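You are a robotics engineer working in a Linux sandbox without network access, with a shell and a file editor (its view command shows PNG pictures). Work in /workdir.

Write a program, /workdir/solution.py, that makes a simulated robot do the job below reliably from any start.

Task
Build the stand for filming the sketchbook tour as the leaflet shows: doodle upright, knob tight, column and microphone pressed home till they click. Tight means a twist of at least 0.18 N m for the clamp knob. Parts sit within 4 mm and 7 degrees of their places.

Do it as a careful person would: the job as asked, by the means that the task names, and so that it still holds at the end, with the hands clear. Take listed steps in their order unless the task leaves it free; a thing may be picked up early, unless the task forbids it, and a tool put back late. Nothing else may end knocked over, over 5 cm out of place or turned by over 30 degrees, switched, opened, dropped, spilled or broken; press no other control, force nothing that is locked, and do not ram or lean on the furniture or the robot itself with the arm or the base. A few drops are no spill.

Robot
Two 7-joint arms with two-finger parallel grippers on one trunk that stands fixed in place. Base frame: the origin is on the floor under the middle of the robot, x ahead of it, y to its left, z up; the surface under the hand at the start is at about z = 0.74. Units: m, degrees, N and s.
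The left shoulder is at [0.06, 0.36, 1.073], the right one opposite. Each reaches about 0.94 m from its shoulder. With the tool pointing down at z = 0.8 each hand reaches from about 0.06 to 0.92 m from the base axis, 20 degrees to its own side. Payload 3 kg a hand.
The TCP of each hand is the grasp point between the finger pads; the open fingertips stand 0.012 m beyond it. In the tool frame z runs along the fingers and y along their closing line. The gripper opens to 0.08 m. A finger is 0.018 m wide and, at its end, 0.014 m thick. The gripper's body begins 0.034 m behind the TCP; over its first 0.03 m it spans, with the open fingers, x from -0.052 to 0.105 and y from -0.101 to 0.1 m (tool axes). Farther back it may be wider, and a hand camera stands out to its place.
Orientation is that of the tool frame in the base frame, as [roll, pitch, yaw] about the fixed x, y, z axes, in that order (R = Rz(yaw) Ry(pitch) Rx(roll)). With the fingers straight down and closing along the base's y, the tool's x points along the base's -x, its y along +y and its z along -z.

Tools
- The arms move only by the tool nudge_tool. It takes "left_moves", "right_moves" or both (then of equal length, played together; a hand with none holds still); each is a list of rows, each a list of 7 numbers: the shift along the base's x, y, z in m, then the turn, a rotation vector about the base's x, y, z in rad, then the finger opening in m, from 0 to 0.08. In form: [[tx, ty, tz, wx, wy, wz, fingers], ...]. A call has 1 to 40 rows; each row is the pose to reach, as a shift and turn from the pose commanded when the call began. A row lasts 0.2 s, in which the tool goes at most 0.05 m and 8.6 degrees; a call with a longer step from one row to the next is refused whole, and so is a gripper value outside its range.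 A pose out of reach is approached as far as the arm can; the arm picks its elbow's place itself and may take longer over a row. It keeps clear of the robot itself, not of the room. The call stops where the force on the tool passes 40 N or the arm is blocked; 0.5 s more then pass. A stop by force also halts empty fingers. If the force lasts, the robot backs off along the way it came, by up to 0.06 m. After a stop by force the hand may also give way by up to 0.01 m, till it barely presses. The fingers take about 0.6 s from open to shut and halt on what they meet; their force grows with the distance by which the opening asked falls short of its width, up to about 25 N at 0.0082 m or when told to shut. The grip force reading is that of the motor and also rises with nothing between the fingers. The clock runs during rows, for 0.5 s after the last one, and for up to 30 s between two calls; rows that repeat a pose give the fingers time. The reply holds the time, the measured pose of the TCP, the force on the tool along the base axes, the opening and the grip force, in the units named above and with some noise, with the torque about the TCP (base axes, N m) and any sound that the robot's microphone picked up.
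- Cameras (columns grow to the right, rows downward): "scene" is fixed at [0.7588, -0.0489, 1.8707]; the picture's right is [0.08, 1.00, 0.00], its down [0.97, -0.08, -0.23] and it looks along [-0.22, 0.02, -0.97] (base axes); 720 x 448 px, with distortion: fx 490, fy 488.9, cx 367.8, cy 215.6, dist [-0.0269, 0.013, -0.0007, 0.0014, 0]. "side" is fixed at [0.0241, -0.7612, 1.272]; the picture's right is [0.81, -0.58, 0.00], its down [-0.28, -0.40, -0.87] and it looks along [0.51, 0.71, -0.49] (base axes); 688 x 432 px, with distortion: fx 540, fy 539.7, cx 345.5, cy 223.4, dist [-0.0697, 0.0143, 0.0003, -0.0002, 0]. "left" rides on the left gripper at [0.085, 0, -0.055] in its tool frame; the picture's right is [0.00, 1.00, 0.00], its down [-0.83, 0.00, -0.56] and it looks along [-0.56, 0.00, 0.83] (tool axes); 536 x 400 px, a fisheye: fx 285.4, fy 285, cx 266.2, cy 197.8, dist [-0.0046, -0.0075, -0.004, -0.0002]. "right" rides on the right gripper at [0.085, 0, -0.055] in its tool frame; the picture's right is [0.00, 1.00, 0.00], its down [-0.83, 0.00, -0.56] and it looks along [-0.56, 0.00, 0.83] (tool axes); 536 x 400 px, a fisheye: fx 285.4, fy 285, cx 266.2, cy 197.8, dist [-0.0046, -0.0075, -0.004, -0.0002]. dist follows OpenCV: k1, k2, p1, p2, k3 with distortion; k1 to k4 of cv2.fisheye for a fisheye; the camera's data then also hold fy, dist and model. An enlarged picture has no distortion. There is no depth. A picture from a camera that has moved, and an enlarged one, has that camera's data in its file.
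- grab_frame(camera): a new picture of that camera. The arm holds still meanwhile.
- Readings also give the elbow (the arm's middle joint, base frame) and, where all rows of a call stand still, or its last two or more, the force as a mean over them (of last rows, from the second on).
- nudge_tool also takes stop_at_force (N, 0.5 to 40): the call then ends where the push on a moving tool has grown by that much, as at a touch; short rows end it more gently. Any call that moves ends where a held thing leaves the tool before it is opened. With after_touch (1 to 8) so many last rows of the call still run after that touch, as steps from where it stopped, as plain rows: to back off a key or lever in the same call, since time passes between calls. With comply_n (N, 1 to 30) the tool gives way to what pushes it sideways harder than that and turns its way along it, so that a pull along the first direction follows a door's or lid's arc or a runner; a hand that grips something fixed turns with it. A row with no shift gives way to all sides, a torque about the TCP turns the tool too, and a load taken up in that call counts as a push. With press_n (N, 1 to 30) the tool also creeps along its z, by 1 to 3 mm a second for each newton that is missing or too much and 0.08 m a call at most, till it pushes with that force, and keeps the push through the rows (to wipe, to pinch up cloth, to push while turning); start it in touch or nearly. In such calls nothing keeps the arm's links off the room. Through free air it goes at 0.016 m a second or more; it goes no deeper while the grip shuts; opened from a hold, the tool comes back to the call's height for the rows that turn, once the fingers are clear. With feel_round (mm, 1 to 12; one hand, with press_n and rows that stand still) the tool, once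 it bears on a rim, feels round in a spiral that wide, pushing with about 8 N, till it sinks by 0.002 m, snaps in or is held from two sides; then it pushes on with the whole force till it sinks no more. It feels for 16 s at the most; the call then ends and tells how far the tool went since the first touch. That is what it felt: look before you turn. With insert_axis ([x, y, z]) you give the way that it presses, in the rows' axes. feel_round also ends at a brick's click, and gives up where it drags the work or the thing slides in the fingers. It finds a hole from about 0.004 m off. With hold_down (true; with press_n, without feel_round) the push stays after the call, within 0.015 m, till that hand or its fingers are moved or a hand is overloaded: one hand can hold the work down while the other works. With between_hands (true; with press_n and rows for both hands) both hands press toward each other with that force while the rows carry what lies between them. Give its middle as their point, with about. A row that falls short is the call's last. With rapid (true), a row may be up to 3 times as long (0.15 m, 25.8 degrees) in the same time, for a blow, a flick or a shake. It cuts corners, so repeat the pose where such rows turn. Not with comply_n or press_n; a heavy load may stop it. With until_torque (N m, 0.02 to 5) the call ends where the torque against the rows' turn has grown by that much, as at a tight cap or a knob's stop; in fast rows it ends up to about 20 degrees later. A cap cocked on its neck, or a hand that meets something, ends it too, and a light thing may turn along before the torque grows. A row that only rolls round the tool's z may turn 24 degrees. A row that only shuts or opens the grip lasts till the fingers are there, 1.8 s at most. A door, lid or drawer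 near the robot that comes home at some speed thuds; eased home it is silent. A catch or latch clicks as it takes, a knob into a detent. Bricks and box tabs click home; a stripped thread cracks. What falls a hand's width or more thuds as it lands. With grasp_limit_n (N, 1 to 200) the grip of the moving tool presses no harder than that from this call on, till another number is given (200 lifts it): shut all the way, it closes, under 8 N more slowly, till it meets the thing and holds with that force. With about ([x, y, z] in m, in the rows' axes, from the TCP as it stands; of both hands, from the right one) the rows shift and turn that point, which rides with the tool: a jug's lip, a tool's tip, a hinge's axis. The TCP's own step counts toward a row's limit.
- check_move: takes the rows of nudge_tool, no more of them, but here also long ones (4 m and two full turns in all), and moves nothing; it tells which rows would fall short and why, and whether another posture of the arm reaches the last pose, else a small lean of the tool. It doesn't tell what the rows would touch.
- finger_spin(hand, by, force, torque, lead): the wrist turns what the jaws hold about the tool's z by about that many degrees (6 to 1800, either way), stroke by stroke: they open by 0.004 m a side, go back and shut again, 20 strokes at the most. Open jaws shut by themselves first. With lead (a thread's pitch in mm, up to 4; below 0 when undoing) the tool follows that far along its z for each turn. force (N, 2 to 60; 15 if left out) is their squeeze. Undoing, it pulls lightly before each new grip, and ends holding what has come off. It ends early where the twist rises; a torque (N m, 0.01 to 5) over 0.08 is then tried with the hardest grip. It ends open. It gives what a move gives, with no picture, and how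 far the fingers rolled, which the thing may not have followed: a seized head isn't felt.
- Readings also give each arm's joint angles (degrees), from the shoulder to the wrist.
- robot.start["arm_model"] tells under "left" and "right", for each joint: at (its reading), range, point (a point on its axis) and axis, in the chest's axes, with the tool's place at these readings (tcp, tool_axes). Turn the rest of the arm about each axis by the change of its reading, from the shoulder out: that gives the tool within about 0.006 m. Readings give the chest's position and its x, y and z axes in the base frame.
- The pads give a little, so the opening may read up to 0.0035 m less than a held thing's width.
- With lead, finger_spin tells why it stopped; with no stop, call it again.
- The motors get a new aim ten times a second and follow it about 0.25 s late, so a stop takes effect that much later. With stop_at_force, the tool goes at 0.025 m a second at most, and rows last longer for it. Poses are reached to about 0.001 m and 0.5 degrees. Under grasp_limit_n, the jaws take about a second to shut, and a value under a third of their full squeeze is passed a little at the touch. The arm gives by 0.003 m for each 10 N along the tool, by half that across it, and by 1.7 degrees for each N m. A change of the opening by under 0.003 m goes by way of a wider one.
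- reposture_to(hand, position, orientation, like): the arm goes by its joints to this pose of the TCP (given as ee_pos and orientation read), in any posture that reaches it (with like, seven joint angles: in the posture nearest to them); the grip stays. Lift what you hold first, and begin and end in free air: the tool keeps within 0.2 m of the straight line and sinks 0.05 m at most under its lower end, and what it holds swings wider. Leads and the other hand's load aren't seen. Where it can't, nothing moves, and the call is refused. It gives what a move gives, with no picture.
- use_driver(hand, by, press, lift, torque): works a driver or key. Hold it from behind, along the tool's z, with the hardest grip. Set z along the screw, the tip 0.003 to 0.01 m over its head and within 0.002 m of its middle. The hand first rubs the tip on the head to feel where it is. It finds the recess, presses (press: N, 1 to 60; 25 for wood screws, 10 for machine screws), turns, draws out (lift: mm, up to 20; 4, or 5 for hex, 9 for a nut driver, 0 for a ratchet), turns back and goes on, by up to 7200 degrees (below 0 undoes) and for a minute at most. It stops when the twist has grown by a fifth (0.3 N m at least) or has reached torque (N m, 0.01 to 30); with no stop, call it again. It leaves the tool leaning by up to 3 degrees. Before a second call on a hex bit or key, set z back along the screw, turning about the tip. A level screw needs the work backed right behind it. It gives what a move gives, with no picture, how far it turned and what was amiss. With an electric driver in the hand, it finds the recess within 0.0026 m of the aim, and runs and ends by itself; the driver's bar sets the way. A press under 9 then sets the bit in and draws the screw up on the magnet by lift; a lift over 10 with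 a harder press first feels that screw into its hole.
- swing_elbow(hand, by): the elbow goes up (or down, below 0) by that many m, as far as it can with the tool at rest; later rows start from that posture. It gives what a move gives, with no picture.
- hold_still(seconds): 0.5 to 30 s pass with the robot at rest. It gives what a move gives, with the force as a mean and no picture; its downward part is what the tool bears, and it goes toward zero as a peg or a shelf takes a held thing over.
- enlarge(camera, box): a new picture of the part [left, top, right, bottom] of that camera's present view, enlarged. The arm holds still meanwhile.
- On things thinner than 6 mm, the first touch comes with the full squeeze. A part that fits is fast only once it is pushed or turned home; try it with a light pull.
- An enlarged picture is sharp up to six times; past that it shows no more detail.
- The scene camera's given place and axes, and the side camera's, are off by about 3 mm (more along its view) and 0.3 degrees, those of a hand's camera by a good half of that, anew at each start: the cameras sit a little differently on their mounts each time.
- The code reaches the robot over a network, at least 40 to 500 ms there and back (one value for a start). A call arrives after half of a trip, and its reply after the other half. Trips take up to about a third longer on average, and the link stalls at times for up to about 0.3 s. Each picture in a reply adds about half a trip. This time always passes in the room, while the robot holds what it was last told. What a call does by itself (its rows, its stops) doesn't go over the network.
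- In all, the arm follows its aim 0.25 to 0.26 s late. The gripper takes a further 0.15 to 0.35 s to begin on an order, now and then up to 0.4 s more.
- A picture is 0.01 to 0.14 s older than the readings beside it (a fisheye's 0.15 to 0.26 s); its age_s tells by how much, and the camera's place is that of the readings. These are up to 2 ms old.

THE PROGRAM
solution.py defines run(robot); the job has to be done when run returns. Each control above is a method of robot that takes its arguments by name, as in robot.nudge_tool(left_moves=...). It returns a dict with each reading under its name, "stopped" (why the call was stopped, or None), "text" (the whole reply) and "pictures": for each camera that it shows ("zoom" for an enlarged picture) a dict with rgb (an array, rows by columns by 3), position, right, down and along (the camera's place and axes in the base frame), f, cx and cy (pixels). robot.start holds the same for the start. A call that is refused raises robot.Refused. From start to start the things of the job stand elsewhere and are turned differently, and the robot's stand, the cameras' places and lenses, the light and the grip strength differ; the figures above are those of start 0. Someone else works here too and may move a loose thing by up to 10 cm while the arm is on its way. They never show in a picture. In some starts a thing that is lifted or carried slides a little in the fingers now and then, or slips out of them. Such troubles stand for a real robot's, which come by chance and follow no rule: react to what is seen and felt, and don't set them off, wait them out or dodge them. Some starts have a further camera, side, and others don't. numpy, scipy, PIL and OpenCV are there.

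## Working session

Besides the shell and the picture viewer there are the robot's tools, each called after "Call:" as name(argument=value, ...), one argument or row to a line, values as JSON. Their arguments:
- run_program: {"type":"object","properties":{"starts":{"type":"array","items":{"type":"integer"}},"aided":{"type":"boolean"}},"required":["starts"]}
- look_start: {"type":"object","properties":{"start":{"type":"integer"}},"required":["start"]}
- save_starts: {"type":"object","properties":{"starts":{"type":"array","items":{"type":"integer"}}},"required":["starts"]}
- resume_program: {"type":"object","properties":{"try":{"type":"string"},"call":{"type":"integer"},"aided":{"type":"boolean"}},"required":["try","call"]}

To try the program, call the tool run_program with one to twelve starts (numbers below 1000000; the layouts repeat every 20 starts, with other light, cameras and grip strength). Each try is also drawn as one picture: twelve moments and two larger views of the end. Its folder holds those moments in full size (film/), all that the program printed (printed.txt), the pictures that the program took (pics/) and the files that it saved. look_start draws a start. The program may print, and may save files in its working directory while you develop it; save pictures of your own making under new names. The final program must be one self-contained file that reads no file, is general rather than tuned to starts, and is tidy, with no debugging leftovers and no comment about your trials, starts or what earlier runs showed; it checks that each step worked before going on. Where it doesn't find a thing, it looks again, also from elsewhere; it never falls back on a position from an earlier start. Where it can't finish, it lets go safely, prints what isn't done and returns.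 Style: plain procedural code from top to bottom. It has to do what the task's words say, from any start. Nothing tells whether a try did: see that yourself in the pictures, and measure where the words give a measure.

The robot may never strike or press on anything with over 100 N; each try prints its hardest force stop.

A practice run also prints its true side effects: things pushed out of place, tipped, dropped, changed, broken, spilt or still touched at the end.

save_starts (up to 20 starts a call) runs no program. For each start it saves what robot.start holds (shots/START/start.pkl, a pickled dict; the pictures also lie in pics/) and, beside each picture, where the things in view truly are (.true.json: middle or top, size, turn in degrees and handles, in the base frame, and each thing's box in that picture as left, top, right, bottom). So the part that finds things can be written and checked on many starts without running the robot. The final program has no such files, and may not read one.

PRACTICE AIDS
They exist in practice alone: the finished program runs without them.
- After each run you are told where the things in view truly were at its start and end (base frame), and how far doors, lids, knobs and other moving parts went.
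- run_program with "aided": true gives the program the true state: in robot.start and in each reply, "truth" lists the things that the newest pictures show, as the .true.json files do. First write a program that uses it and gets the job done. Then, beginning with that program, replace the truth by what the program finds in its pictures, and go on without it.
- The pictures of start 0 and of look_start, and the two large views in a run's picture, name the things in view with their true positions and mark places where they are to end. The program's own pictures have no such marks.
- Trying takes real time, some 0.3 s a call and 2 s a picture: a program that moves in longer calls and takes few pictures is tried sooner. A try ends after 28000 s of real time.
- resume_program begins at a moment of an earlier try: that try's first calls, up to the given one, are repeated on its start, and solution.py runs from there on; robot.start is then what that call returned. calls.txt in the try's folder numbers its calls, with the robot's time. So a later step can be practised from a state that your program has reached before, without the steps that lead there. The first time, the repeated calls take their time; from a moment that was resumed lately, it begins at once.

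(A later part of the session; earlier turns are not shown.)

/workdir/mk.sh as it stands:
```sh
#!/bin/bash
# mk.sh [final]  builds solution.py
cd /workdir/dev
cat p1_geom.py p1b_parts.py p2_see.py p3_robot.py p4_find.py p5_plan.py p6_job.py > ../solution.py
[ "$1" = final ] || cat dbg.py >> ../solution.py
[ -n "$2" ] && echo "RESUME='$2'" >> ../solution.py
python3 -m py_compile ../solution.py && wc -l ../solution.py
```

```bash
cd /workdir; ls shots | tr '\n' ' '; (OMP_NUM_THREADS=1 python3 dev/t_plan.py 0 1 2 3 4 5 6 7 8 9 > /tmp/pa.txt 2>&1 &  OMP_NUM_THREADS=1 python3 dev/t_plan.py 10 11 12 13 14 15 16 17 18 19 > /tmp/pb.txt 2>&1; wait); cat /tmp/pa.txt /tmp/pb.txt | cut -c1-420
```

```text
0 1 10 11 12 13 14 15 16 17 18 19 2 3 4 5 6 7 8 9 0 book:r 3.7 z6,x-0 ln0 f0 1s | CLEAR None 9s | colum:ASIDE l 7.4 z58,x0 ln15 f0 7s | colum:r 7.8 z94,x-7 ln30 f0 0s | long :r 7.9 z61,x-6 ln45 f0 0s | ring :l 5.4 z16,x-41 ln15 f0 0s | short:l 2.2 z30,x0 ln0 f8 0s | arm:r 6.8 z14,x-100 ln0 f0 0s
1 CLEAR None 1s | colum:l 6.1 z92,x0 ln30 f0 0s | long :r 7.8 z61,x0 ln45 f0 0s | ring :r 4.0 z16,x-41 ln15 f0 0s | short:r 2.2 z30,x0 ln0 f8 0s | arm:r 5.3 z14,x-100 ln0 f0 0s
2 CLEAR None 5s | colum:l 8.1 z77,x0 ln30 f0 0s | long :l 8.0 z61,x-6 ln45 f0 0s | ring :l 5.7 z16,x-69 ln8 f0 0s | short:r 3.9 z30,x0 ln0 f8 0s
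3 CLEAR ('long spacer', np.float64(3.2)) 7s | CLEAR None 1s | colum:l 6.5 z91,x0 ln30 f0 0s | long :r 8.0 z61,x-6 ln45 f0 0s | ring :l 5.0 z16,x-41 ln15 f0 0s | short:r 2.9 z30,x0 ln0 f8 0s | arm:r 4.7 z14,x-50 ln0 f0 0s
4 CLEAR None 6s | colum:l 5.9 z91,x0 ln30 f0 0s | long :r 7.6 z61,x-6 ln45 f0 0s | ring :r 4.4 z14,x-100 ln0 f0 0s | short:r 2.1 z30,x0 ln0 f8 0s | arm:l 4.4 z16,x-47 ln15 f0 1s
5 CLEAR None 2s | colum:l 6.2 z91,x0 ln30 f0 0s | long :ASIDE r 1.2 z50,x0 ln0 f0 1s | long :r 7.8 z61,x-6 ln45 f0 0s | ring :l 4.9 z16,x-41 ln15 f0 0s | short:r 2.5 z30,x0 ln0 f8 0s
6 CLEAR None 12s | colum:l 5.9 z92,x0 ln30 f0 0s | long :r 7.6 z61,x-6 ln45 f0 0s | ring :r 4.2 z16,x-41 ln15 f0 0s | short:r 2.6 z30,x0 ln0 f8 0s
7 CLEAR None 1s | colum:l 6.9 z92,x0 ln30 f0 0s | long :r 8.0 z61,x-6 ln45 f0 0s | ring :l 3.8 z16,x-41 ln15 f0 0s | short:r 2.3 z30,x0 ln0 f8 0s
8 CLEAR None 4s | colum:l 7.8 z91,x0 ln30 f0 0s | long :r 7.5 z61,x-6 ln45 f0 0s | ring :l 3.7 z16,x-41 ln15 f0 0s | short:r 2.0 z30,x0 ln0 f8 0s | knob:ASIDE r 9.4 z18,x-5 ln45 f0 2s | knob:r 0.5 z15,x0 ln0 f0 0s
9 CLEAR None 1s | colum:l 6.7 z91,x0 ln30 f0 0s | long :r 7.9 z61,x-6 ln45 f0 0s | ring :l 4.8 z16,x-41 ln15 f0 0s | short:r 2.4 z30,x0 ln0 f8 0s
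10 CLEAR ('microphone', np.float64(0.4)) 44s | CLEAR None 2s | colum:l 5.8 z92,x0 ln30 f0 0s | long :r 7.3 z61,x0 ln45 f0 0s | short:l 2.8 z30,x0 ln0 f8 1s | arm:r 4.4 z14,x-50 ln0 f0 0s
11 batte:l 4.2 z21,x0 ln0 f0 1s | CLEAR ('microphone', np.float64(0.9)) 19s | CLEAR None 0s | colum:l 7.0 z77,x0 ln30 f0 0s | long :r 7.8 z61,x-6 ln45 f0 0s | ring :r 4.2 z16,x-41 ln15 f0 0s | short:r 2.2 z30,x0 ln0 f8 0s
12 CLEAR None 2s | colum:l 6.5 z91,x0 ln30 f0 0s | long :r 8.2 z61,x-6 ln45 f0 0s | ring :l 4.6 z16,x-41 ln15 f0 0s | short:l 2.5 z30,x0 ln0 f8 0s
13 CLEAR None 8s | colum:l 6.0 z92,x0 ln30 f0 0s | long :l 7.8 z61,x-6 ln45 f0 0s | ring :l 5.0 z14,x-100 ln0 f0 0s | short:r 2.7 z30,x0 ln0 f8 0s
14 rest:r 4.0 z18,x0 ln0 f0 1s | CLEAR None 9s | colum:l 6.0 z92,x0 ln30 f0 0s | long :r 7.6 z61,x-6 ln45 f0 0s | ring :l 4.1 z16,x-41 ln15 f0 0s | short:r 2.0 z30,x0 ln0 f8 0s
15 book:r 4.8 z10,x0 ln0 f0 1s | CLEAR None 4s | colum:l 6.2 z92,x0 ln30 f0 0s | long :r 8.0 z61,x-6 ln45 f0 0s | ring :l 5.1 z14,x-100 ln0 f0 0s | short:r 2.7 z30,x0 ln0 f8 0s
16 rest:r 7.7 z16,x0 ln15 f0 1s | CLEAR None 7s | colum:l 10.2 z107,x0 ln15 f0 2s | long :r 8.7 z61,x-6 ln45 f0 0s | ring :l 4.7 z16,x-41 ln15 f0 0s | short:r 2.5 z30,x0 ln0 f8 0s
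17 CLEAR None 2s | colum:l 6.2 z92,x0 ln30 f0 0s | long :l 7.8 z61,x-6 ln45 f0 0s | ring :l 4.6 z16,x-41 ln15 f0 0s | short:r 2.8 z30,x0 ln0 f8 0s | arm:ASIDE r 8.2 z16,x-26 ln7 f0 1s | arm:r 1.4 z14,x-50 ln0 f0 0s
18 CLEAR None 1s | colum:l 6.1 z92,x0 ln30 f0 0s | long :l 8.8 z61,x-6 ln45 f0 0s | ring :l 5.1 z14,x-100 ln0 f0 0s | short:r 3.1 z30,x0 ln0 f8 0s
19 batte:r 4.2 z21,x-15 ln15 f0 2s | CLEAR None 3s | colum:l 5.8 z92,x0 ln30 f0 0s | long :r 7.4 z61,x0 ln45 f0 0s | ring :r 3.7 z16,x-41 ln15 f0 0s | short:r 1.8 z30,x0 ln0 f8 0s | knob:r 5.1 z17,x0 ln7 f0 2s
```

```bash
cd /workdir; ./mk.sh; grep -oh "'heard': '[^']*'" runs/02[01]*/log.txt runs/01[89]*/log.txt | sed 's/[0-9.]\+/N/g' | sort | uniq -c | sort -rn | head
```

```text
2367 ../solution.py
     45 'heard': 'snap'
```

Call:
run_program(
  starts=[56,57,58,59,60,63,66,70],
  aided=true,
)

```text
start 56: the program ran to its end; ended at 1017 s after 396 calls; force stops 0; side effects: none; picture: runs/022_start56/film.png
truly, at the start (base frame, m): long spacer middle [0.797, -0.25, 0.77], turned -19.0 degrees; ring light middle [0.573, 0.283, 0.757], turned -90.0 degrees; short spacer middle [0.503, -0.064, 0.758], turned -131.0 degrees; camera arm middle [0.616, -0.318, 0.757], turned 167.0 degrees; small camera middle [0.655, 0.171, 0.765], turned 158.0 degrees; battery pack middle [0.462, 0.059, 0.75], turned -69.0 degrees; book rest middle [0.899, -0.336, 0.75], turned 30.0 degrees; open doodle book middle [0.51, -0.395, 0.758], turned -90.0 degrees; square column middle [0.72, 0.232, 0.763], turned -120.0 degrees; clamp knob middle [0.628, -0.5, 0.749], turned 49.0 degrees; microphone middle [0.674, -0.182, 0.761], turned 65.0 degrees; stand parts board middle [0.61, 0.225, 0.749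], turned -90.0 degrees; stand parts board middle [0.61, -0.325, 0.747], turned -90.0 degrees; filming stand base middle [0.66, -0.05, 0.762], turned -90.0 degrees
truly, at the end (base frame, m): long spacer middle [0.73, -0.049, 0.818], turned 0.0 degrees; ring light middle [0.661, -0.05, 0.859], turned -90.0 degrees; short spacer middle [0.73, -0.05, 0.888], turned -90.0 degrees; camera arm middle [0.675, -0.05, 0.916], turned -90.0 degrees; small camera middle [0.631, -0.05, 0.917], turned -90.0 degrees; battery pack middle [0.716, -0.111, 0.766], turned -90.0 degrees; book rest middle [0.63, -0.049, 0.766], turned 90.0 degrees; open doodle book middle [0.63, -0.05, 0.776], turned -90.0 degrees; square column middle [0.73, -0.05, 0.847], turned -90.0 degrees; clamp knob middle [0.73, -0.05, 0.936], turned 81.0 degrees; microphone middle [0.682, -0.05, 0.936], turned 60.0 degrees
Setback: the arm is no longer between the fingers
The stand is built.

start 57: the program ran to its end; ended at 960 s after 398 calls; force stops 0; side effects: none; picture: runs/022_start57/film.png
truly, at the start (base frame, m): long spacer middle [0.429, 0.194, 0.77], turned 120.0 degrees; ring light middle [0.457, 0.459, 0.757], turned -74.0 degrees; short spacer middle [0.633, -0.278, 0.763], turned 164.0 degrees; camera arm middle [0.655, -0.149, 0.757], turned 180.0 degrees; small camera middle [0.435, 0.097, 0.758], turned -160.0 degrees; battery pack middle [0.732, 0.343, 0.75], turned 146.0 degrees; book rest middle [0.549, -0.397, 0.75], turned -141.0 degrees; open doodle book middle [0.46, -0.246, 0.758], turned -90.0 degrees; square column middle [0.67, 0.382, 0.763], turned -97.0 degrees; clamp knob middle [0.55, -0.062, 0.755], turned -7.0 degrees; microphone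 middle [0.586, -0.136, 0.767], turned -88.0 degrees; filming stand base middle [0.61, 0.1, 0.762], turned -90.0 degrees; stand parts board middle [0.56, -0.175, 0.747], turned -90.0 degrees; stand parts board middle [0.56, 0.375, 0.749], turned -90.0 degrees; filming stand leaflet middle [0.833, 0.02, 0.873], turned -93.0 degrees; yellow t-shirt middle [0.761, -0.479, 0.777], its own corners (two of the hem, then the upper outer ends) [[0.68, -0.434, 0.742], [0.848, -0.41, 0.752], [0.826, -0.464, 0.741], [0.726, -0.48, 0.741]], the middle of its top edge [0.848, -0.539, 0.746], 19% lying open
truly, at the end (base frame, m): long spacer middle [0.68, 0.1, 0.818], turned 90.0 degrees; ring light middle [0.612, 0.1, 0.859], turned -90.0 degrees; short spacer middle [0.68, 0.1, 0.888], turned 180.0 degrees; camera arm middle [0.625, 0.1, 0.916], turned -90.0 degrees; small camera middle [0.581, 0.1, 0.917], turned -90.0 degrees; battery pack middle [0.666, 0.038, 0.766], turned -90.0 degrees; book rest middle [0.581, 0.101, 0.766], turned -90.0 degrees; open doodle book middle [0.581, 0.101, 0.776], turned -90.0 degrees; square column middle [0.68, 0.1, 0.847], turned -90.0 degrees; clamp knob middle [0.68, 0.1, 0.936], turned -65.0 degrees; microphone middle [0.633, 0.1, 0.936], turned -31.0 degrees
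The stand is built.

start 58: the program ran to its end; ended at 860 s after 381 calls; force stops 0; side effects: none; picture: runs/022_start58/film.png
truly, at the start (base frame, m): long spacer middle [0.756, -0.083, 0.77], turned -74.0 degrees; ring light middle [0.523, 0.433, 0.757], turned -90.0 degrees; short spacer middle [0.738, -0.347, 0.758], turned -84.0 degrees; camera arm middle [0.655, -0.149, 0.757], turned -180.0 degrees; small camera middle [0.398, 0.202, 0.758], turned 89.0 degrees; battery pack middle [0.429, 0.339, 0.756], turned 123.0 degrees; book rest middle [0.47, -0.099, 0.756], turned 4.0 degrees; open doodle book middle [0.46, -0.245, 0.758], turned -90.0 degrees; square column middle [0.67, 0.382, 0.763], turned -83.0 degrees; clamp knob middle [0.538, -0.368, 0.749], turned -78.0 degrees; microphone middle [0.695, -0.252, 0.767], turned -117.0 degrees; stand parts board middle [0.56, 0.375, 0.749], turned -90.0 degrees; filming stand base middle [0.61, 0.1, 0.762], turned -90.0 degrees; stand parts board middle [0.56, -0.175, 0.747], turned -90.0 degrees; filming stand leaflet middle [0.897, 0.096, 0.873], turned -89.0 degrees
truly, at the end (base frame, m): long spacer middle [0.68, 0.1, 0.818], turned -90.0 degrees; ring light middle [0.611, 0.1, 0.859], turned -90.0 degrees; short spacer middle [0.68, 0.1, 0.888], turned 0.0 degrees; camera arm middle [0.624, 0.1, 0.916], turned -90.0 degrees; small camera middle [0.581, 0.1, 0.917], turned 90.0 degrees; battery pack middle [0.666, 0.038, 0.766], turned 90.0 degrees; book rest middle [0.58, 0.101, 0.766], turned 90.0 degrees; open doodle book middle [0.581, 0.101, 0.776], turned -90.0 degrees; square column middle [0.68, 0.1, 0.847], turned -90.0 degrees; clamp knob middle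 [0.68, 0.1, 0.936], turned -68.0 degrees; microphone middle [0.632, 0.1, 0.936], turned -97.0 degrees
Setback: the ring light slipped out of the fingers
The stand is built.

start 59: the program ran to its end; ended at 681 s after 235 calls; force stops 0; side effects: none; picture: runs/022_start59/film.png
truly, at the start (base frame, m): long spacer middle [0.347, -0.092, 0.77], turned 99.0 degrees; ring light middle [0.451, 0.212, 0.757], turned 164.0 degrees; short spacer middle [0.344, -0.159, 0.758], turned 39.0 degrees; camera arm middle [0.656, -0.429, 0.755], turned 94.0 degrees; small camera middle [0.497, 0.062, 0.764], turned 47.0 degrees; battery pack middle [0.63, 0.169, 0.753], turned 112.0 degrees; book rest middle [0.508, -0.374, 0.756], turned -58.0 degrees; open doodle book middle [0.369, -0.466, 0.758], turned -96.0 degrees; square column middle [0.568, 0.173, 0.763], turned -144.0 degrees; clamp knob middle [0.288, -0.485, 0.749], turned -165.0 degrees; microphone middle [0.418, -0.363, 0.767], turned 111.0 degrees; filming stand base middle [0.51, -0.1, 0.762], turned -90.0 degrees; stand parts board middle [0.458, 0.168, 0.749], turned -91.0 degrees; filming stand leaflet middle [0.755, -0.112, 0.873], turned -86.0 degrees; stand parts board middle [0.476, -0.406, 0.747], turned -96.0 degrees
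truly, at the end (base frame, m): long spacer middle [0.347, -0.092, 0.77], turned 99.0 degrees; ring light middle [0.451, 0.212, 0.757], turned 164.0 degrees; short spacer middle [0.344, -0.159, 0.758], turned 39.0 degrees; camera arm middle [0.656, -0.429, 0.755], turned 94.0 degrees; small camera middle [0.497, 0.062, 0.764], turned 47.0 degrees; battery pack middle [0.63, 0.169, 0.753], turned 112.0 degrees; book rest middle [0.508, -0.374, 0.756], turned -58.0 degrees; open doodle book middle [0.369, -0.466, 0.758], turned -96.0 degrees; square column middle [0.568, 0.173, 0.763], turned -144.0 degrees; clamp knob middle [0.288, -0.485, 0.749], turned -165.0 degrees; microphone middle [0.418, -0.363, 0.767], turned 111.0 degrees
Setback: there is no clear way for the right arm
Setback: the base is not to be seen
Setback: the base is not to be seen
Setback: the base is not to be seen
CAPPED

start 60: the program ran to its end; ended at 1122 s after 470 calls; force stops 0; side effects: none; picture: runs/022_start60/film.png
truly, at the start (base frame, m): long spacer middle [0.561, -0.319, 0.776], turned -41.0 degrees; ring light middle [0.566, 0.39, 0.757], turned -102.0 degrees; short spacer middle [0.44, -0.028, 0.758], turned 33.0 degrees; camera arm middle [0.838, -0.179, 0.751], turned -4.0 degrees; small camera middle [0.45, 0.059, 0.758], turned 30.0 degrees; battery pack middle [0.459, 0.264, 0.762], turned -116.0 degrees; book rest middle [0.507, -0.427, 0.75], turned -162.0 degrees; open doodle book middle [0.446, -0.282, 0.758], turned -93.0 degrees; square column middle [0.682, 0.335, 0.763], turned -92.0 degrees; clamp knob middle [0.586, -0.129, 0.755], turned -142.0 degrees; microphone middle [0.618, -0.191, 0.767], turned 24.0 degrees; stand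 parts board middle [0.549, -0.216, 0.747], turned -93.0 degrees; filming stand leaflet middle [0.842, 0.136, 0.873], turned -85.0 degrees; filming stand base middle [0.61, 0.05, 0.762], turned -90.0 degrees; stand parts board middle [0.572, 0.327, 0.749], turned -89.0 degrees; yellow t-shirt middle [0.761, -0.528, 0.777], its own corners (two of the hem, then the upper outer ends) [[0.68, -0.484, 0.742], [0.848, -0.459, 0.752], [0.826, -0.514, 0.741], [0.726, -0.529, 0.741]], the middle of its top edge [0.848, -0.589, 0.746], 19% lying open
truly, at the end (base frame, m): long spacer middle [0.679, 0.049, 0.818], turned 0.0 degrees; ring light middle [0.611, 0.049, 0.859], turned -90.0 degrees; short spacer middle [0.68, 0.049, 0.888], turned 0.0 degrees; camera arm middle [0.624, 0.049, 0.916], turned -90.0 degrees; small camera middle [0.58, 0.049, 0.917], turned 90.0 degrees; battery pack middle [0.665, -0.013, 0.766], turned -90.0 degrees; book rest middle [0.58, 0.05, 0.766], turned -91.0 degrees; open doodle book middle [0.58, 0.05, 0.776], turned -91.0 degrees; square column middle [0.68, 0.049, 0.847], turned -90.0 degrees; clamp knob middle [0.679, 0.049, 0.936], turned -175.0 degrees; microphone middle [0.632, 0.049, 0.936], turned 45.0 degrees
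The stand is built.

start 63: the program ran to its end; ended at 1059 s after 469 calls; force stops 0; side effects: none; picture: runs/022_start63/film.png
truly, at the start (base frame, m): long spacer middle [0.813, 0.063, 0.77], turned -15.0 degrees; ring light middle [0.574, 0.383, 0.757], turned -90.0 degrees; short spacer middle [0.512, -0.005, 0.758], turned -123.0 degrees; camera arm middle [0.744, -0.279, 0.757], turned -28.0 degrees; small camera middle [0.499, 0.163, 0.758], turned 152.0 degrees; battery pack middle [0.551, 0.279, 0.761], turned -38.0 degrees; book rest middle [0.613, -0.192, 0.756], turned -93.0 degrees; open doodle book middle [0.513, -0.298, 0.758], turned -93.0 degrees; square column middle [0.72, 0.332, 0.763], turned -98.0 degrees; clamp knob middle [0.806, -0.153, 0.749], turned 28.0 degrees; microphone middle [0.702, -0.081, 0.761], turned 75.0 degrees; stand parts board middle [0.61, 0.325, 0.749], turned -90.0 degrees; stand parts board middle [0.616, -0.232, 0.747], turned -93.0 degrees; filming stand base middle [0.66, 0.05, 0.762], turned -90.0 degrees; filming stand leaflet middle [0.948, 0.094, 0.873], turned -89.0 degrees
truly, at the end (base frame, m): long spacer middle [0.73, 0.05, 0.818], turned 0.0 degrees; ring light middle [0.662, 0.05, 0.859], turned -90.0 degrees; short spacer middle [0.73, 0.05, 0.888], turned -90.0 degrees; camera arm middle [0.675, 0.05, 0.916], turned -90.0 degrees; small camera middle [0.631, 0.05, 0.917], turned -90.0 degrees; battery pack middle [0.716, -0.013, 0.766], turned 90.0 degrees; book rest middle [0.631, 0.05, 0.766], turned -90.0 degrees; open doodle book middle [0.631, 0.051, 0.776], turned -90.0 degrees; square column middle [0.73, 0.05, 0.847], turned -90.0 degrees; clamp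 knob middle [0.73, 0.05, 0.936], turned -10.0 degrees; microphone middle [0.085, -0.148, 0.056], turned -18.0 degrees
Setback: the fingers met something on their way to the ring light
The stand is built.

start 66: the program ran to its end; ended at 848 s after 390 calls; force stops 1, the hardest at 40 N; side effects: none; picture: runs/022_start66/film.png
truly, at the start (base frame, m): long spacer middle [0.349, -0.086, 0.77], turned 141.0 degrees; ring light middle [0.461, 0.283, 0.757], turned -92.0 degrees; short spacer middle [0.779, -0.393, 0.758], turned 8.0 degrees; camera arm middle [0.629, -0.314, 0.757], turned -146.0 degrees; small camera middle [0.489, 0.116, 0.765], turned -178.0 degrees; battery pack middle [0.377, 0.007, 0.75], turned 106.0 degrees; book rest middle [0.459, -0.252, 0.756], turned -167.0 degrees; open doodle book middle [0.41, -0.395, 0.758], turned -90.0 degrees; square column middle [0.606, 0.228, 0.763], turned -118.0 degrees; clamp knob middle [0.452, -0.512, 0.749], turned -122.0 degrees; microphone middle [0.677, -0.182, 0.761], turned -56.0 degrees; stand parts board middle [0.51, -0.325, 0.747], turned -90.0 degrees; filming stand leaflet middle [0.829, 0.032, 0.873], turned -90.0 degrees; stand parts board middle [0.496, 0.224, 0.749], turned -92.0 degrees; filming stand base middle [0.56, -0.05, 0.762], turned -90.0 degrees; yellow t-shirt middle [0.711, -0.629, 0.777], its own corners (two of the hem, then the upper outer ends) [[0.63, -0.584, 0.742], [0.798, -0.56, 0.752], [0.776, -0.614, 0.741], [0.676, -0.63, 0.741]], the middle of its top edge [0.798, -0.689, 0.746], 19% lying open
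truly, at the end (base frame, m): long spacer middle [0.63, -0.05, 0.818], turned 180.0 degrees; ring light middle [0.561, -0.05, 0.859], turned -90.0 degrees; short spacer middle [0.63, -0.05, 0.887], turned 90.0 degrees; camera arm middle [0.574, -0.05, 0.916], turned -90.0 degrees; small camera middle [0.531, -0.05, 0.917], turned -90.0 degrees; battery pack middle [0.616, -0.112, 0.766], turned 90.0 degrees; book rest middle [0.529, -0.049, 0.766], turned -90.0 degrees; open doodle book middle [0.529, -0.049, 0.776], turned -90.0 degrees; square column middle [0.63, -0.05, 0.847], turned -90.0 degrees; clamp knob middle [0.63, -0.05, 0.936], turned -149.0 degrees; microphone middle [0.582, -0.05, 0.936], turned -43.0 degrees
Setback: there is no clear way for the left arm
The stand is built.

start 70: the program ran to its end; ended at 888 s after 371 calls; force stops 0; side effects: none; picture: runs/022_start70/film.png
truly, at the start (base frame, m): long spacer middle [0.34, -0.311, 0.776], turned -22.0 degrees; ring light middle [0.332, 0.22, 0.757], turned 35.0 degrees; short spacer middle [0.387, -0.277, 0.763], turned 162.0 degrees; camera arm middle [0.602, -0.342, 0.757], turned -48.0 degrees; small camera middle [0.372, -0.029, 0.758], turned -97.0 degrees; battery pack middle [0.496, 0.162, 0.756], turned 153.0 degrees; book rest middle [0.444, -0.396, 0.756], turned 104.0 degrees; open doodle book middle [0.36, -0.445, 0.758], turned -90.0 degrees; square column middle [0.558, 0.162, 0.763], turned -104.0 degrees; clamp knob middle [0.347, -0.556, 0.749], turned -30.0 degrees; microphone middle [0.64, -0.093, 0.761], turned -137.0 degrees; stand parts board middle [0.448, 0.155, 0.749], turned -90.0 degrees; filming stand base middle [0.51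, -0.1, 0.762], turned -90.0 degrees; stand parts board middle [0.46, -0.375, 0.747], turned -90.0 degrees; filming stand leaflet middle [0.794, -0.062, 0.873], turned -89.0 degrees; yellow t-shirt middle [0.661, -0.678, 0.777], its own corners (two of the hem, then the upper outer ends) [[0.58, -0.634, 0.742], [0.748, -0.609, 0.752], [0.726, -0.664, 0.741], [0.626, -0.679, 0.741]], the middle of its top edge [0.748, -0.739, 0.746], 19% lying open
truly, at the end (base frame, m): long spacer middle [0.58, -0.1, 0.818], turned 0.0 degrees; ring light middle [0.511, -0.099, 0.859], turned -90.0 degrees; short spacer middle [0.58, -0.1, 0.888], turned 180.0 degrees; camera arm middle [0.524, -0.1, 0.916], turned -90.0 degrees; small camera middle [0.481, -0.099, 0.917], turned -90.0 degrees; battery pack middle [0.566, -0.162, 0.766], turned 90.0 degrees; book rest middle [0.48, -0.099, 0.766], turned 90.0 degrees; open doodle book middle [0.481, -0.099, 0.776], turned -90.0 degrees; square column middle [0.58, -0.1, 0.847], turned -90.0 degrees; clamp knob middle [0.58, -0.1, 0.936], turned -39.0 degrees; microphone middle [0.532, -0.1, 0.936], turned -93.0 degrees
The stand is built.
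```

```bash
cd /workdir; sed 's/array(//g; s/np.float64//g' runs/022_start59/log.txt | cut -c1-220 | head -60
```

```text
  #1 t1.4 nudge l 4  [ 467.4   22.9 1099.1    0.     0.    -0. ] F [0.0, 0.4, 0.3] o 0.0799 q [ 34  -4   5 120   0  65  39] 
  #3 t5.6 nudge l 18  [ 268.7  620.8 1103.4   30.    -0.    -0.1] F [-0.5, -0.2, 1.1] o 0.0799 q [ -4 -53 -38 149 -30  78   7] 
  #4 t7.7 repos l 0 {'position': [0.27, 0.62, 1.1], 'orientation': [179.99999999999997, 0.0, -150.0], 'like': [-51.039651144479805, -40.38676230641977, 0.021839323271273945, 151.322781771437, 0.013495955401956968, 69.062
  #5 t9.1 nudge r 4  [ 431.9 -347.9 1100.1    0.    -0.    -0. ] F [0.0, 0.4, 0.0] o 0.08 q [  2 -33   0 146   0  67   2] 
  #7 t11.8 nudge r 10  [ 273.1 -618.3 1098.9  -30.1    0.1    0.2] F [0.5, -0.8, -0.3] o 0.08 q [-24 -44 -23 151 -16  72  -5] 
sight base scene [('0.13', [0.519, -0.098, 0.762], 1.0), ('0.07', [0.507, -0.101, 0.762], 1.0)] 3.8s
sight leaflet scene [('0.16', [0.922, 0.2, 0.872], 1.0), ('0.15', [0.938, 0.189, 0.872], 1.0)] 3.1s
  #18 t25.3 nudge l 22  [541.4 -84.3 909.2  30.3 -15.3  25.7] F [-0.1, -0.6, -0.1] o 0.0799 q [ 0 46 45 92 -3 64 70] 
  #21 t28.1 nudge l 10  [ 512.3 -113.9  915.1   65.   -10.8    5.2] F [-0.3, -1.0, 0.1] o 0.0799 q [ 15  31  32 106  -7  43 113] 
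  #24 t31.5 nudge l 13  [458.2 -98.6 900.4  -0.1   0.1  -4.8] F [-0.1, -0.2, -0.8] o 0.0799 q [ 15  26  36 116 -28  42  69] 
  #27 t34.7 nudge l 12  [507.  -77.5 911.8 -60.    8.7   5.1] F [-0.5, -0.3, -0.5] o 0.0799 q [  7  38  45  99 -31  66   4] 
  #30 t38.5 nudge l 12  [509.1 -97.9 792.6 -45.   -0.1  -0.2] F [0.1, 0.4, 0.5] o 0.0196 q [ 12  47  36 103 -40  43  25] 
  #31 t41.9 nudge l 18 {'stop_at_force': 3, 'comply_n': 30} [509.5 -98.7 768.4 -45.1  -0.   -0.1] F [0.2, 0.6, 0.8] o 0.0196 q [ 14  50  34 102 -41  41  25] {'stopped': "stopped in row 15 (left hand): touch on the row's 
  #32 t44.0 nudge l 8 {'stop_at_force': 12, 'comply_n': 30} [510.2 -99.2 794.7 -45.   -0.1  -0.2] F [-0.6, 0.8, -0.7] o 0.0196 q [ 12  47  36 103 -39  43  24] 
  #34 t50.1 nudge l 23  [ 269.7  620.6 1099.4   30.    -0.4   -0. ] F [0.4, -0.1, 0.3] o 0.0196 q [-54 -40   2 151   2  69 -23] 
  #36 t54.2 nudge r 17  [ 534.4 -113.8  910.5  -30.1   14.8   25.9] F [-0.3, -0.2, 0.1] o 0.08 q [  9  21  12 115  20  66  39] 
  #39 t57.0 nudge r 10  [502.6 -82.1 912.6 -64.8  11.3   5.2] F [0.8, -0.1, 0.4] o 0.08 q [ 20  10  10 133  18  38  81] 
  #42 t60.4 nudge r 13  [448.9 -98.6 901.4  -0.1   0.1  -4.9] F [-0.8, 0.0, -0.1] o 0.08 q [ 21   2  13 146  -7  28  40] 
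  #45 t63.6 nudge r 12  [ 497.9 -120.3  911.2   60.2   -8.3    4.6] F [-0.1, -0.8, -0.2] o 0.08 q [ 16  10  14 131 -10  48 -23] 
  #48 t67.6 nudge r 12  [509.9 -99.4 791.7  45.   -0.2   0.2] F [1.2, -0.6, -0.5] o 0.0195 q [ 19  26   9 132 -11  23  -7] 
  #49 t71.0 nudge r 19 {'stop_at_force': 3, 'comply_n': 30} [ 509.6 -100.2  768.5   45.    -0.3    0.1] F [0.2, 0.2, 0.5] o 0.0195 q [ 20  29   8 131 -12  20  -6] {'stopped': "stopped in row 14 (right hand): touch on the
  #50 t73.1 nudge r 8 {'stop_at_force': 12, 'comply_n': 30} [510.3 -99.9 792.3  45.    0.2  -0.2] F [0.8, 0.4, -1.1] o 0.0195 q [ 19  26  10 132 -11  22  -7] 
sight leaflet scene [('0.16', [0.911, 0.201, 0.873], 1.0), ('0.15', [0.939, 0.193, 0.873], 1.0)] 3.5s
sight left board scene [('0.19', [0.399, 0.169, 0.749], 1.0), ('0.15', [0.345, 0.291, 0.749], 1.0)] 0.6s
sight right board scene [('0.15', [0.471, -0.41, 0.747], 1.0), ('0.14', [0.407, -0.407, 0.747], 1.0)] 0.6s
sight battery scene [] 0.7s
sight book scene [('0.65', [0.37, -0.467, 0.753], 1.0), ('0.25', [0.377, -0.481, 0.754], 1.0)] 1.3s
sight short spacer scene [('0.67', [0.341, -0.163, 0.76], 1.0), ('0.67', [0.341, -0.163, 0.76], 1.0)] 1.0s
sight knob scene [('0.57', [0.285, -0.49, 0.752], 1.0), ('0.05', [0.281, -0.508, 0.752], 1.0)] 0.7s
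sight microphone scene [('0.73', [0.418, -0.363, 0.764], 1.0), ('0.31', [0.633, -0.668, 0.764], 1.0)] 1.0s
sight camera scene [('0.06', [0.344, -0.087, 0.762], 1.0), ('0.06', [0.488, -0.116, 0.762], 1.0)] 1.2s
sight rest scene [('0.15', [0.341, 0.096, 0.753], 1.0), ('0.13', [0.375, 0.244, 0.753], 1.0)] 4.8s
sight ring light scene [('0.59', [0.451, 0.219, 0.755], 1.0), ('0.40', [0.487, 0.233, 0.755], 1.0)] 11.7s
sight arm scene [('0.13', [0.408, -0.313, 0.754], 1.0), ('0.09', [0.466, -0.32, 0.753], 1.0)] 14.1s
sight column scene [('0.40', [0.328, -0.474, 0.76], 0.0), ('0.29', [0.317, 0.205, 0.76], 0.0)] 12.1s
sight long spacer scene [('0.69', [0.344, -0.096, 0.773], 1.0), ('0.36', [0.342, -0.1, 0.773], 1.0)] 7.8s
  #52 t107.0 nudge r 16  [583.3 -80.7 867.4   0.   -0.1  25.3] F [-0.4, -0.2, -0.2] o 0.0799 q [17 36  9 96  6 71 23] 
sight battery 53 [('0.03', [0.517, 0.029, 0.77], 0.0), ('0.02', [0.654, -0.147, 0.77], -0.0)] 6.9s
  #55 t116.1 nudge r 7  [400.8 -80.1 851.   -0.1   0.2  24.9] F [0.3, -0.2, 0.1] o 0.0799 q [ 20  15  15 134  13  52  25] 
sight battery 56 [] 6.7s
  #58 t125.4 nudge r 9  [ 581.1 -259.9  850.4   -0.1    0.2   24.9] F [1.0, -0.1, 1.0] o 0.0799 q [  7  28   3 111   3  65   8] 
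sight battery 59 [('0.03', [0.669, -0.169, 0.756], 0.0), ('0.01', [0.663, -0.156, 0.756], -0.0)] 7.8s
  #61 t137.2 nudge r 16  [ 270.8 -619.1 1101.8  -29.9   -0.3    0.1] F [-0.4, 1.2, 1.0] o 0.0799 q [-24 -44 -23 151 -17  72  -5] 
  #63 t141.7 nudge l 19  [581.3  98.8 852.6   0.   -0.   24.9] F [0.5, -0.7, 0.5] o 0.0802 q [-10  43  39  99 -16  70  35] 
sight battery 64 [('0.27', [0.63, 0.165, 0.75], 1.0), ('0.25', [0.624, 0.163, 0.755], -0.0)] 7.4s
  #66 t152.6 nudge l 14  [546.6 125.2 850.3 -59.9   0.1   0.2] F [-0.6, 0.0, -0.1] o 0.0802 q [-24  30  49 127 -38  38  -8] 
fit look_round battery v [64, 67] x6 score 0.44 moved [0.11 4.59 0.62] [ 2.44  1.77 19.15] err [ 0.3  0.3 -2.2] 0.3s
  #69 t157.7 nudge l 20  [546.5  76.2 849.9  59.9   0.1   0.1] F [-1.3, 0.3, 0.2] o 0.0802 q [  3  25  27 124 -20  35 104] 
fit look_round battery v [64, 70] x6 score 0.64 moved [-0.4   6.2   1.62] [ 2.29  3.71 15.1 ] err [-0.2  1.9 -1.2] 0.4s
  #72 t162.7 nudge l 19  [ 272.6  620.2 1099.9   29.9   -0.2   -0.1] F [-0.6, 0.5, 0.0] o 0.0802 q [-32 -42 -16 151 -11  70 -10] 
  #74 t167.2 nudge r 19  [583.3 -83.9 864.9  -0.1   0.1  24.9] F [0.9, -0.5, 0.8] o 0.0799 q [14 36 13 97  4 70 24] 
sight camera 75 [('0.31', [0.573, -0.107, 0.777], 0.8), ('0.30', [0.557, -0.157, 0.778], -0.1)] 91.7s
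  #77 t200.7 nudge r 14  [ 544.4 -100.3  865.6   60.2   -0.1   -0.2] F [-0.5, 0.1, -0.4] o 0.0799 q [  8  20  20 127 -12  34 -24] 
fit look_round camera v [75, 78] x14 score 0.17 moved [-2.42  5.84 -7.88] [ 14.49 -29.04 -85.79] err [  73.9 -163.2    5.2] 0.8s
  #80 t206.3 nudge r 20  [546.3 -56.9 864.5 -59.9   0.2   0.1] F [0.3, -0.7, 0.2] o 0.0799 q [ 32  22   0 123   0  36  92] 
fit look_round camera v [75, 81] x14 score 0.17 moved [ 0.83 16.81 -7.15] [   2.21   -6.96 -174.41] err [  77.2 -152.3    5.9] 1.2s
  #83 t211.2 nudge r 14  [402.1 -79.6 852.2  -0.1   0.2  24.8] F [0.1, -0.3, 0.7] o 0.0799 q [ 19  15  16 134  13  53  25] 
sight camera 84 [('0.20', [0.438, -0.165, 0.758], -1.0), ('0.17', [0.342, -0.083, 0.759], 1.0)] 93.2s
  #86 t243.7 nudge r 9  [ 582.6 -262.1  853.3   -0.2   -0.    25.2] F [-0.5, 0.2, 0.9] o 0.0799 q [  6  28   4 110   2  66   8] 
sight camera 87 [('0.23', [0.56, -0.166, 0.761], 0.6), ('0.16', [0.573, -0.203, 0.759], 0.7)] 87.3s
```

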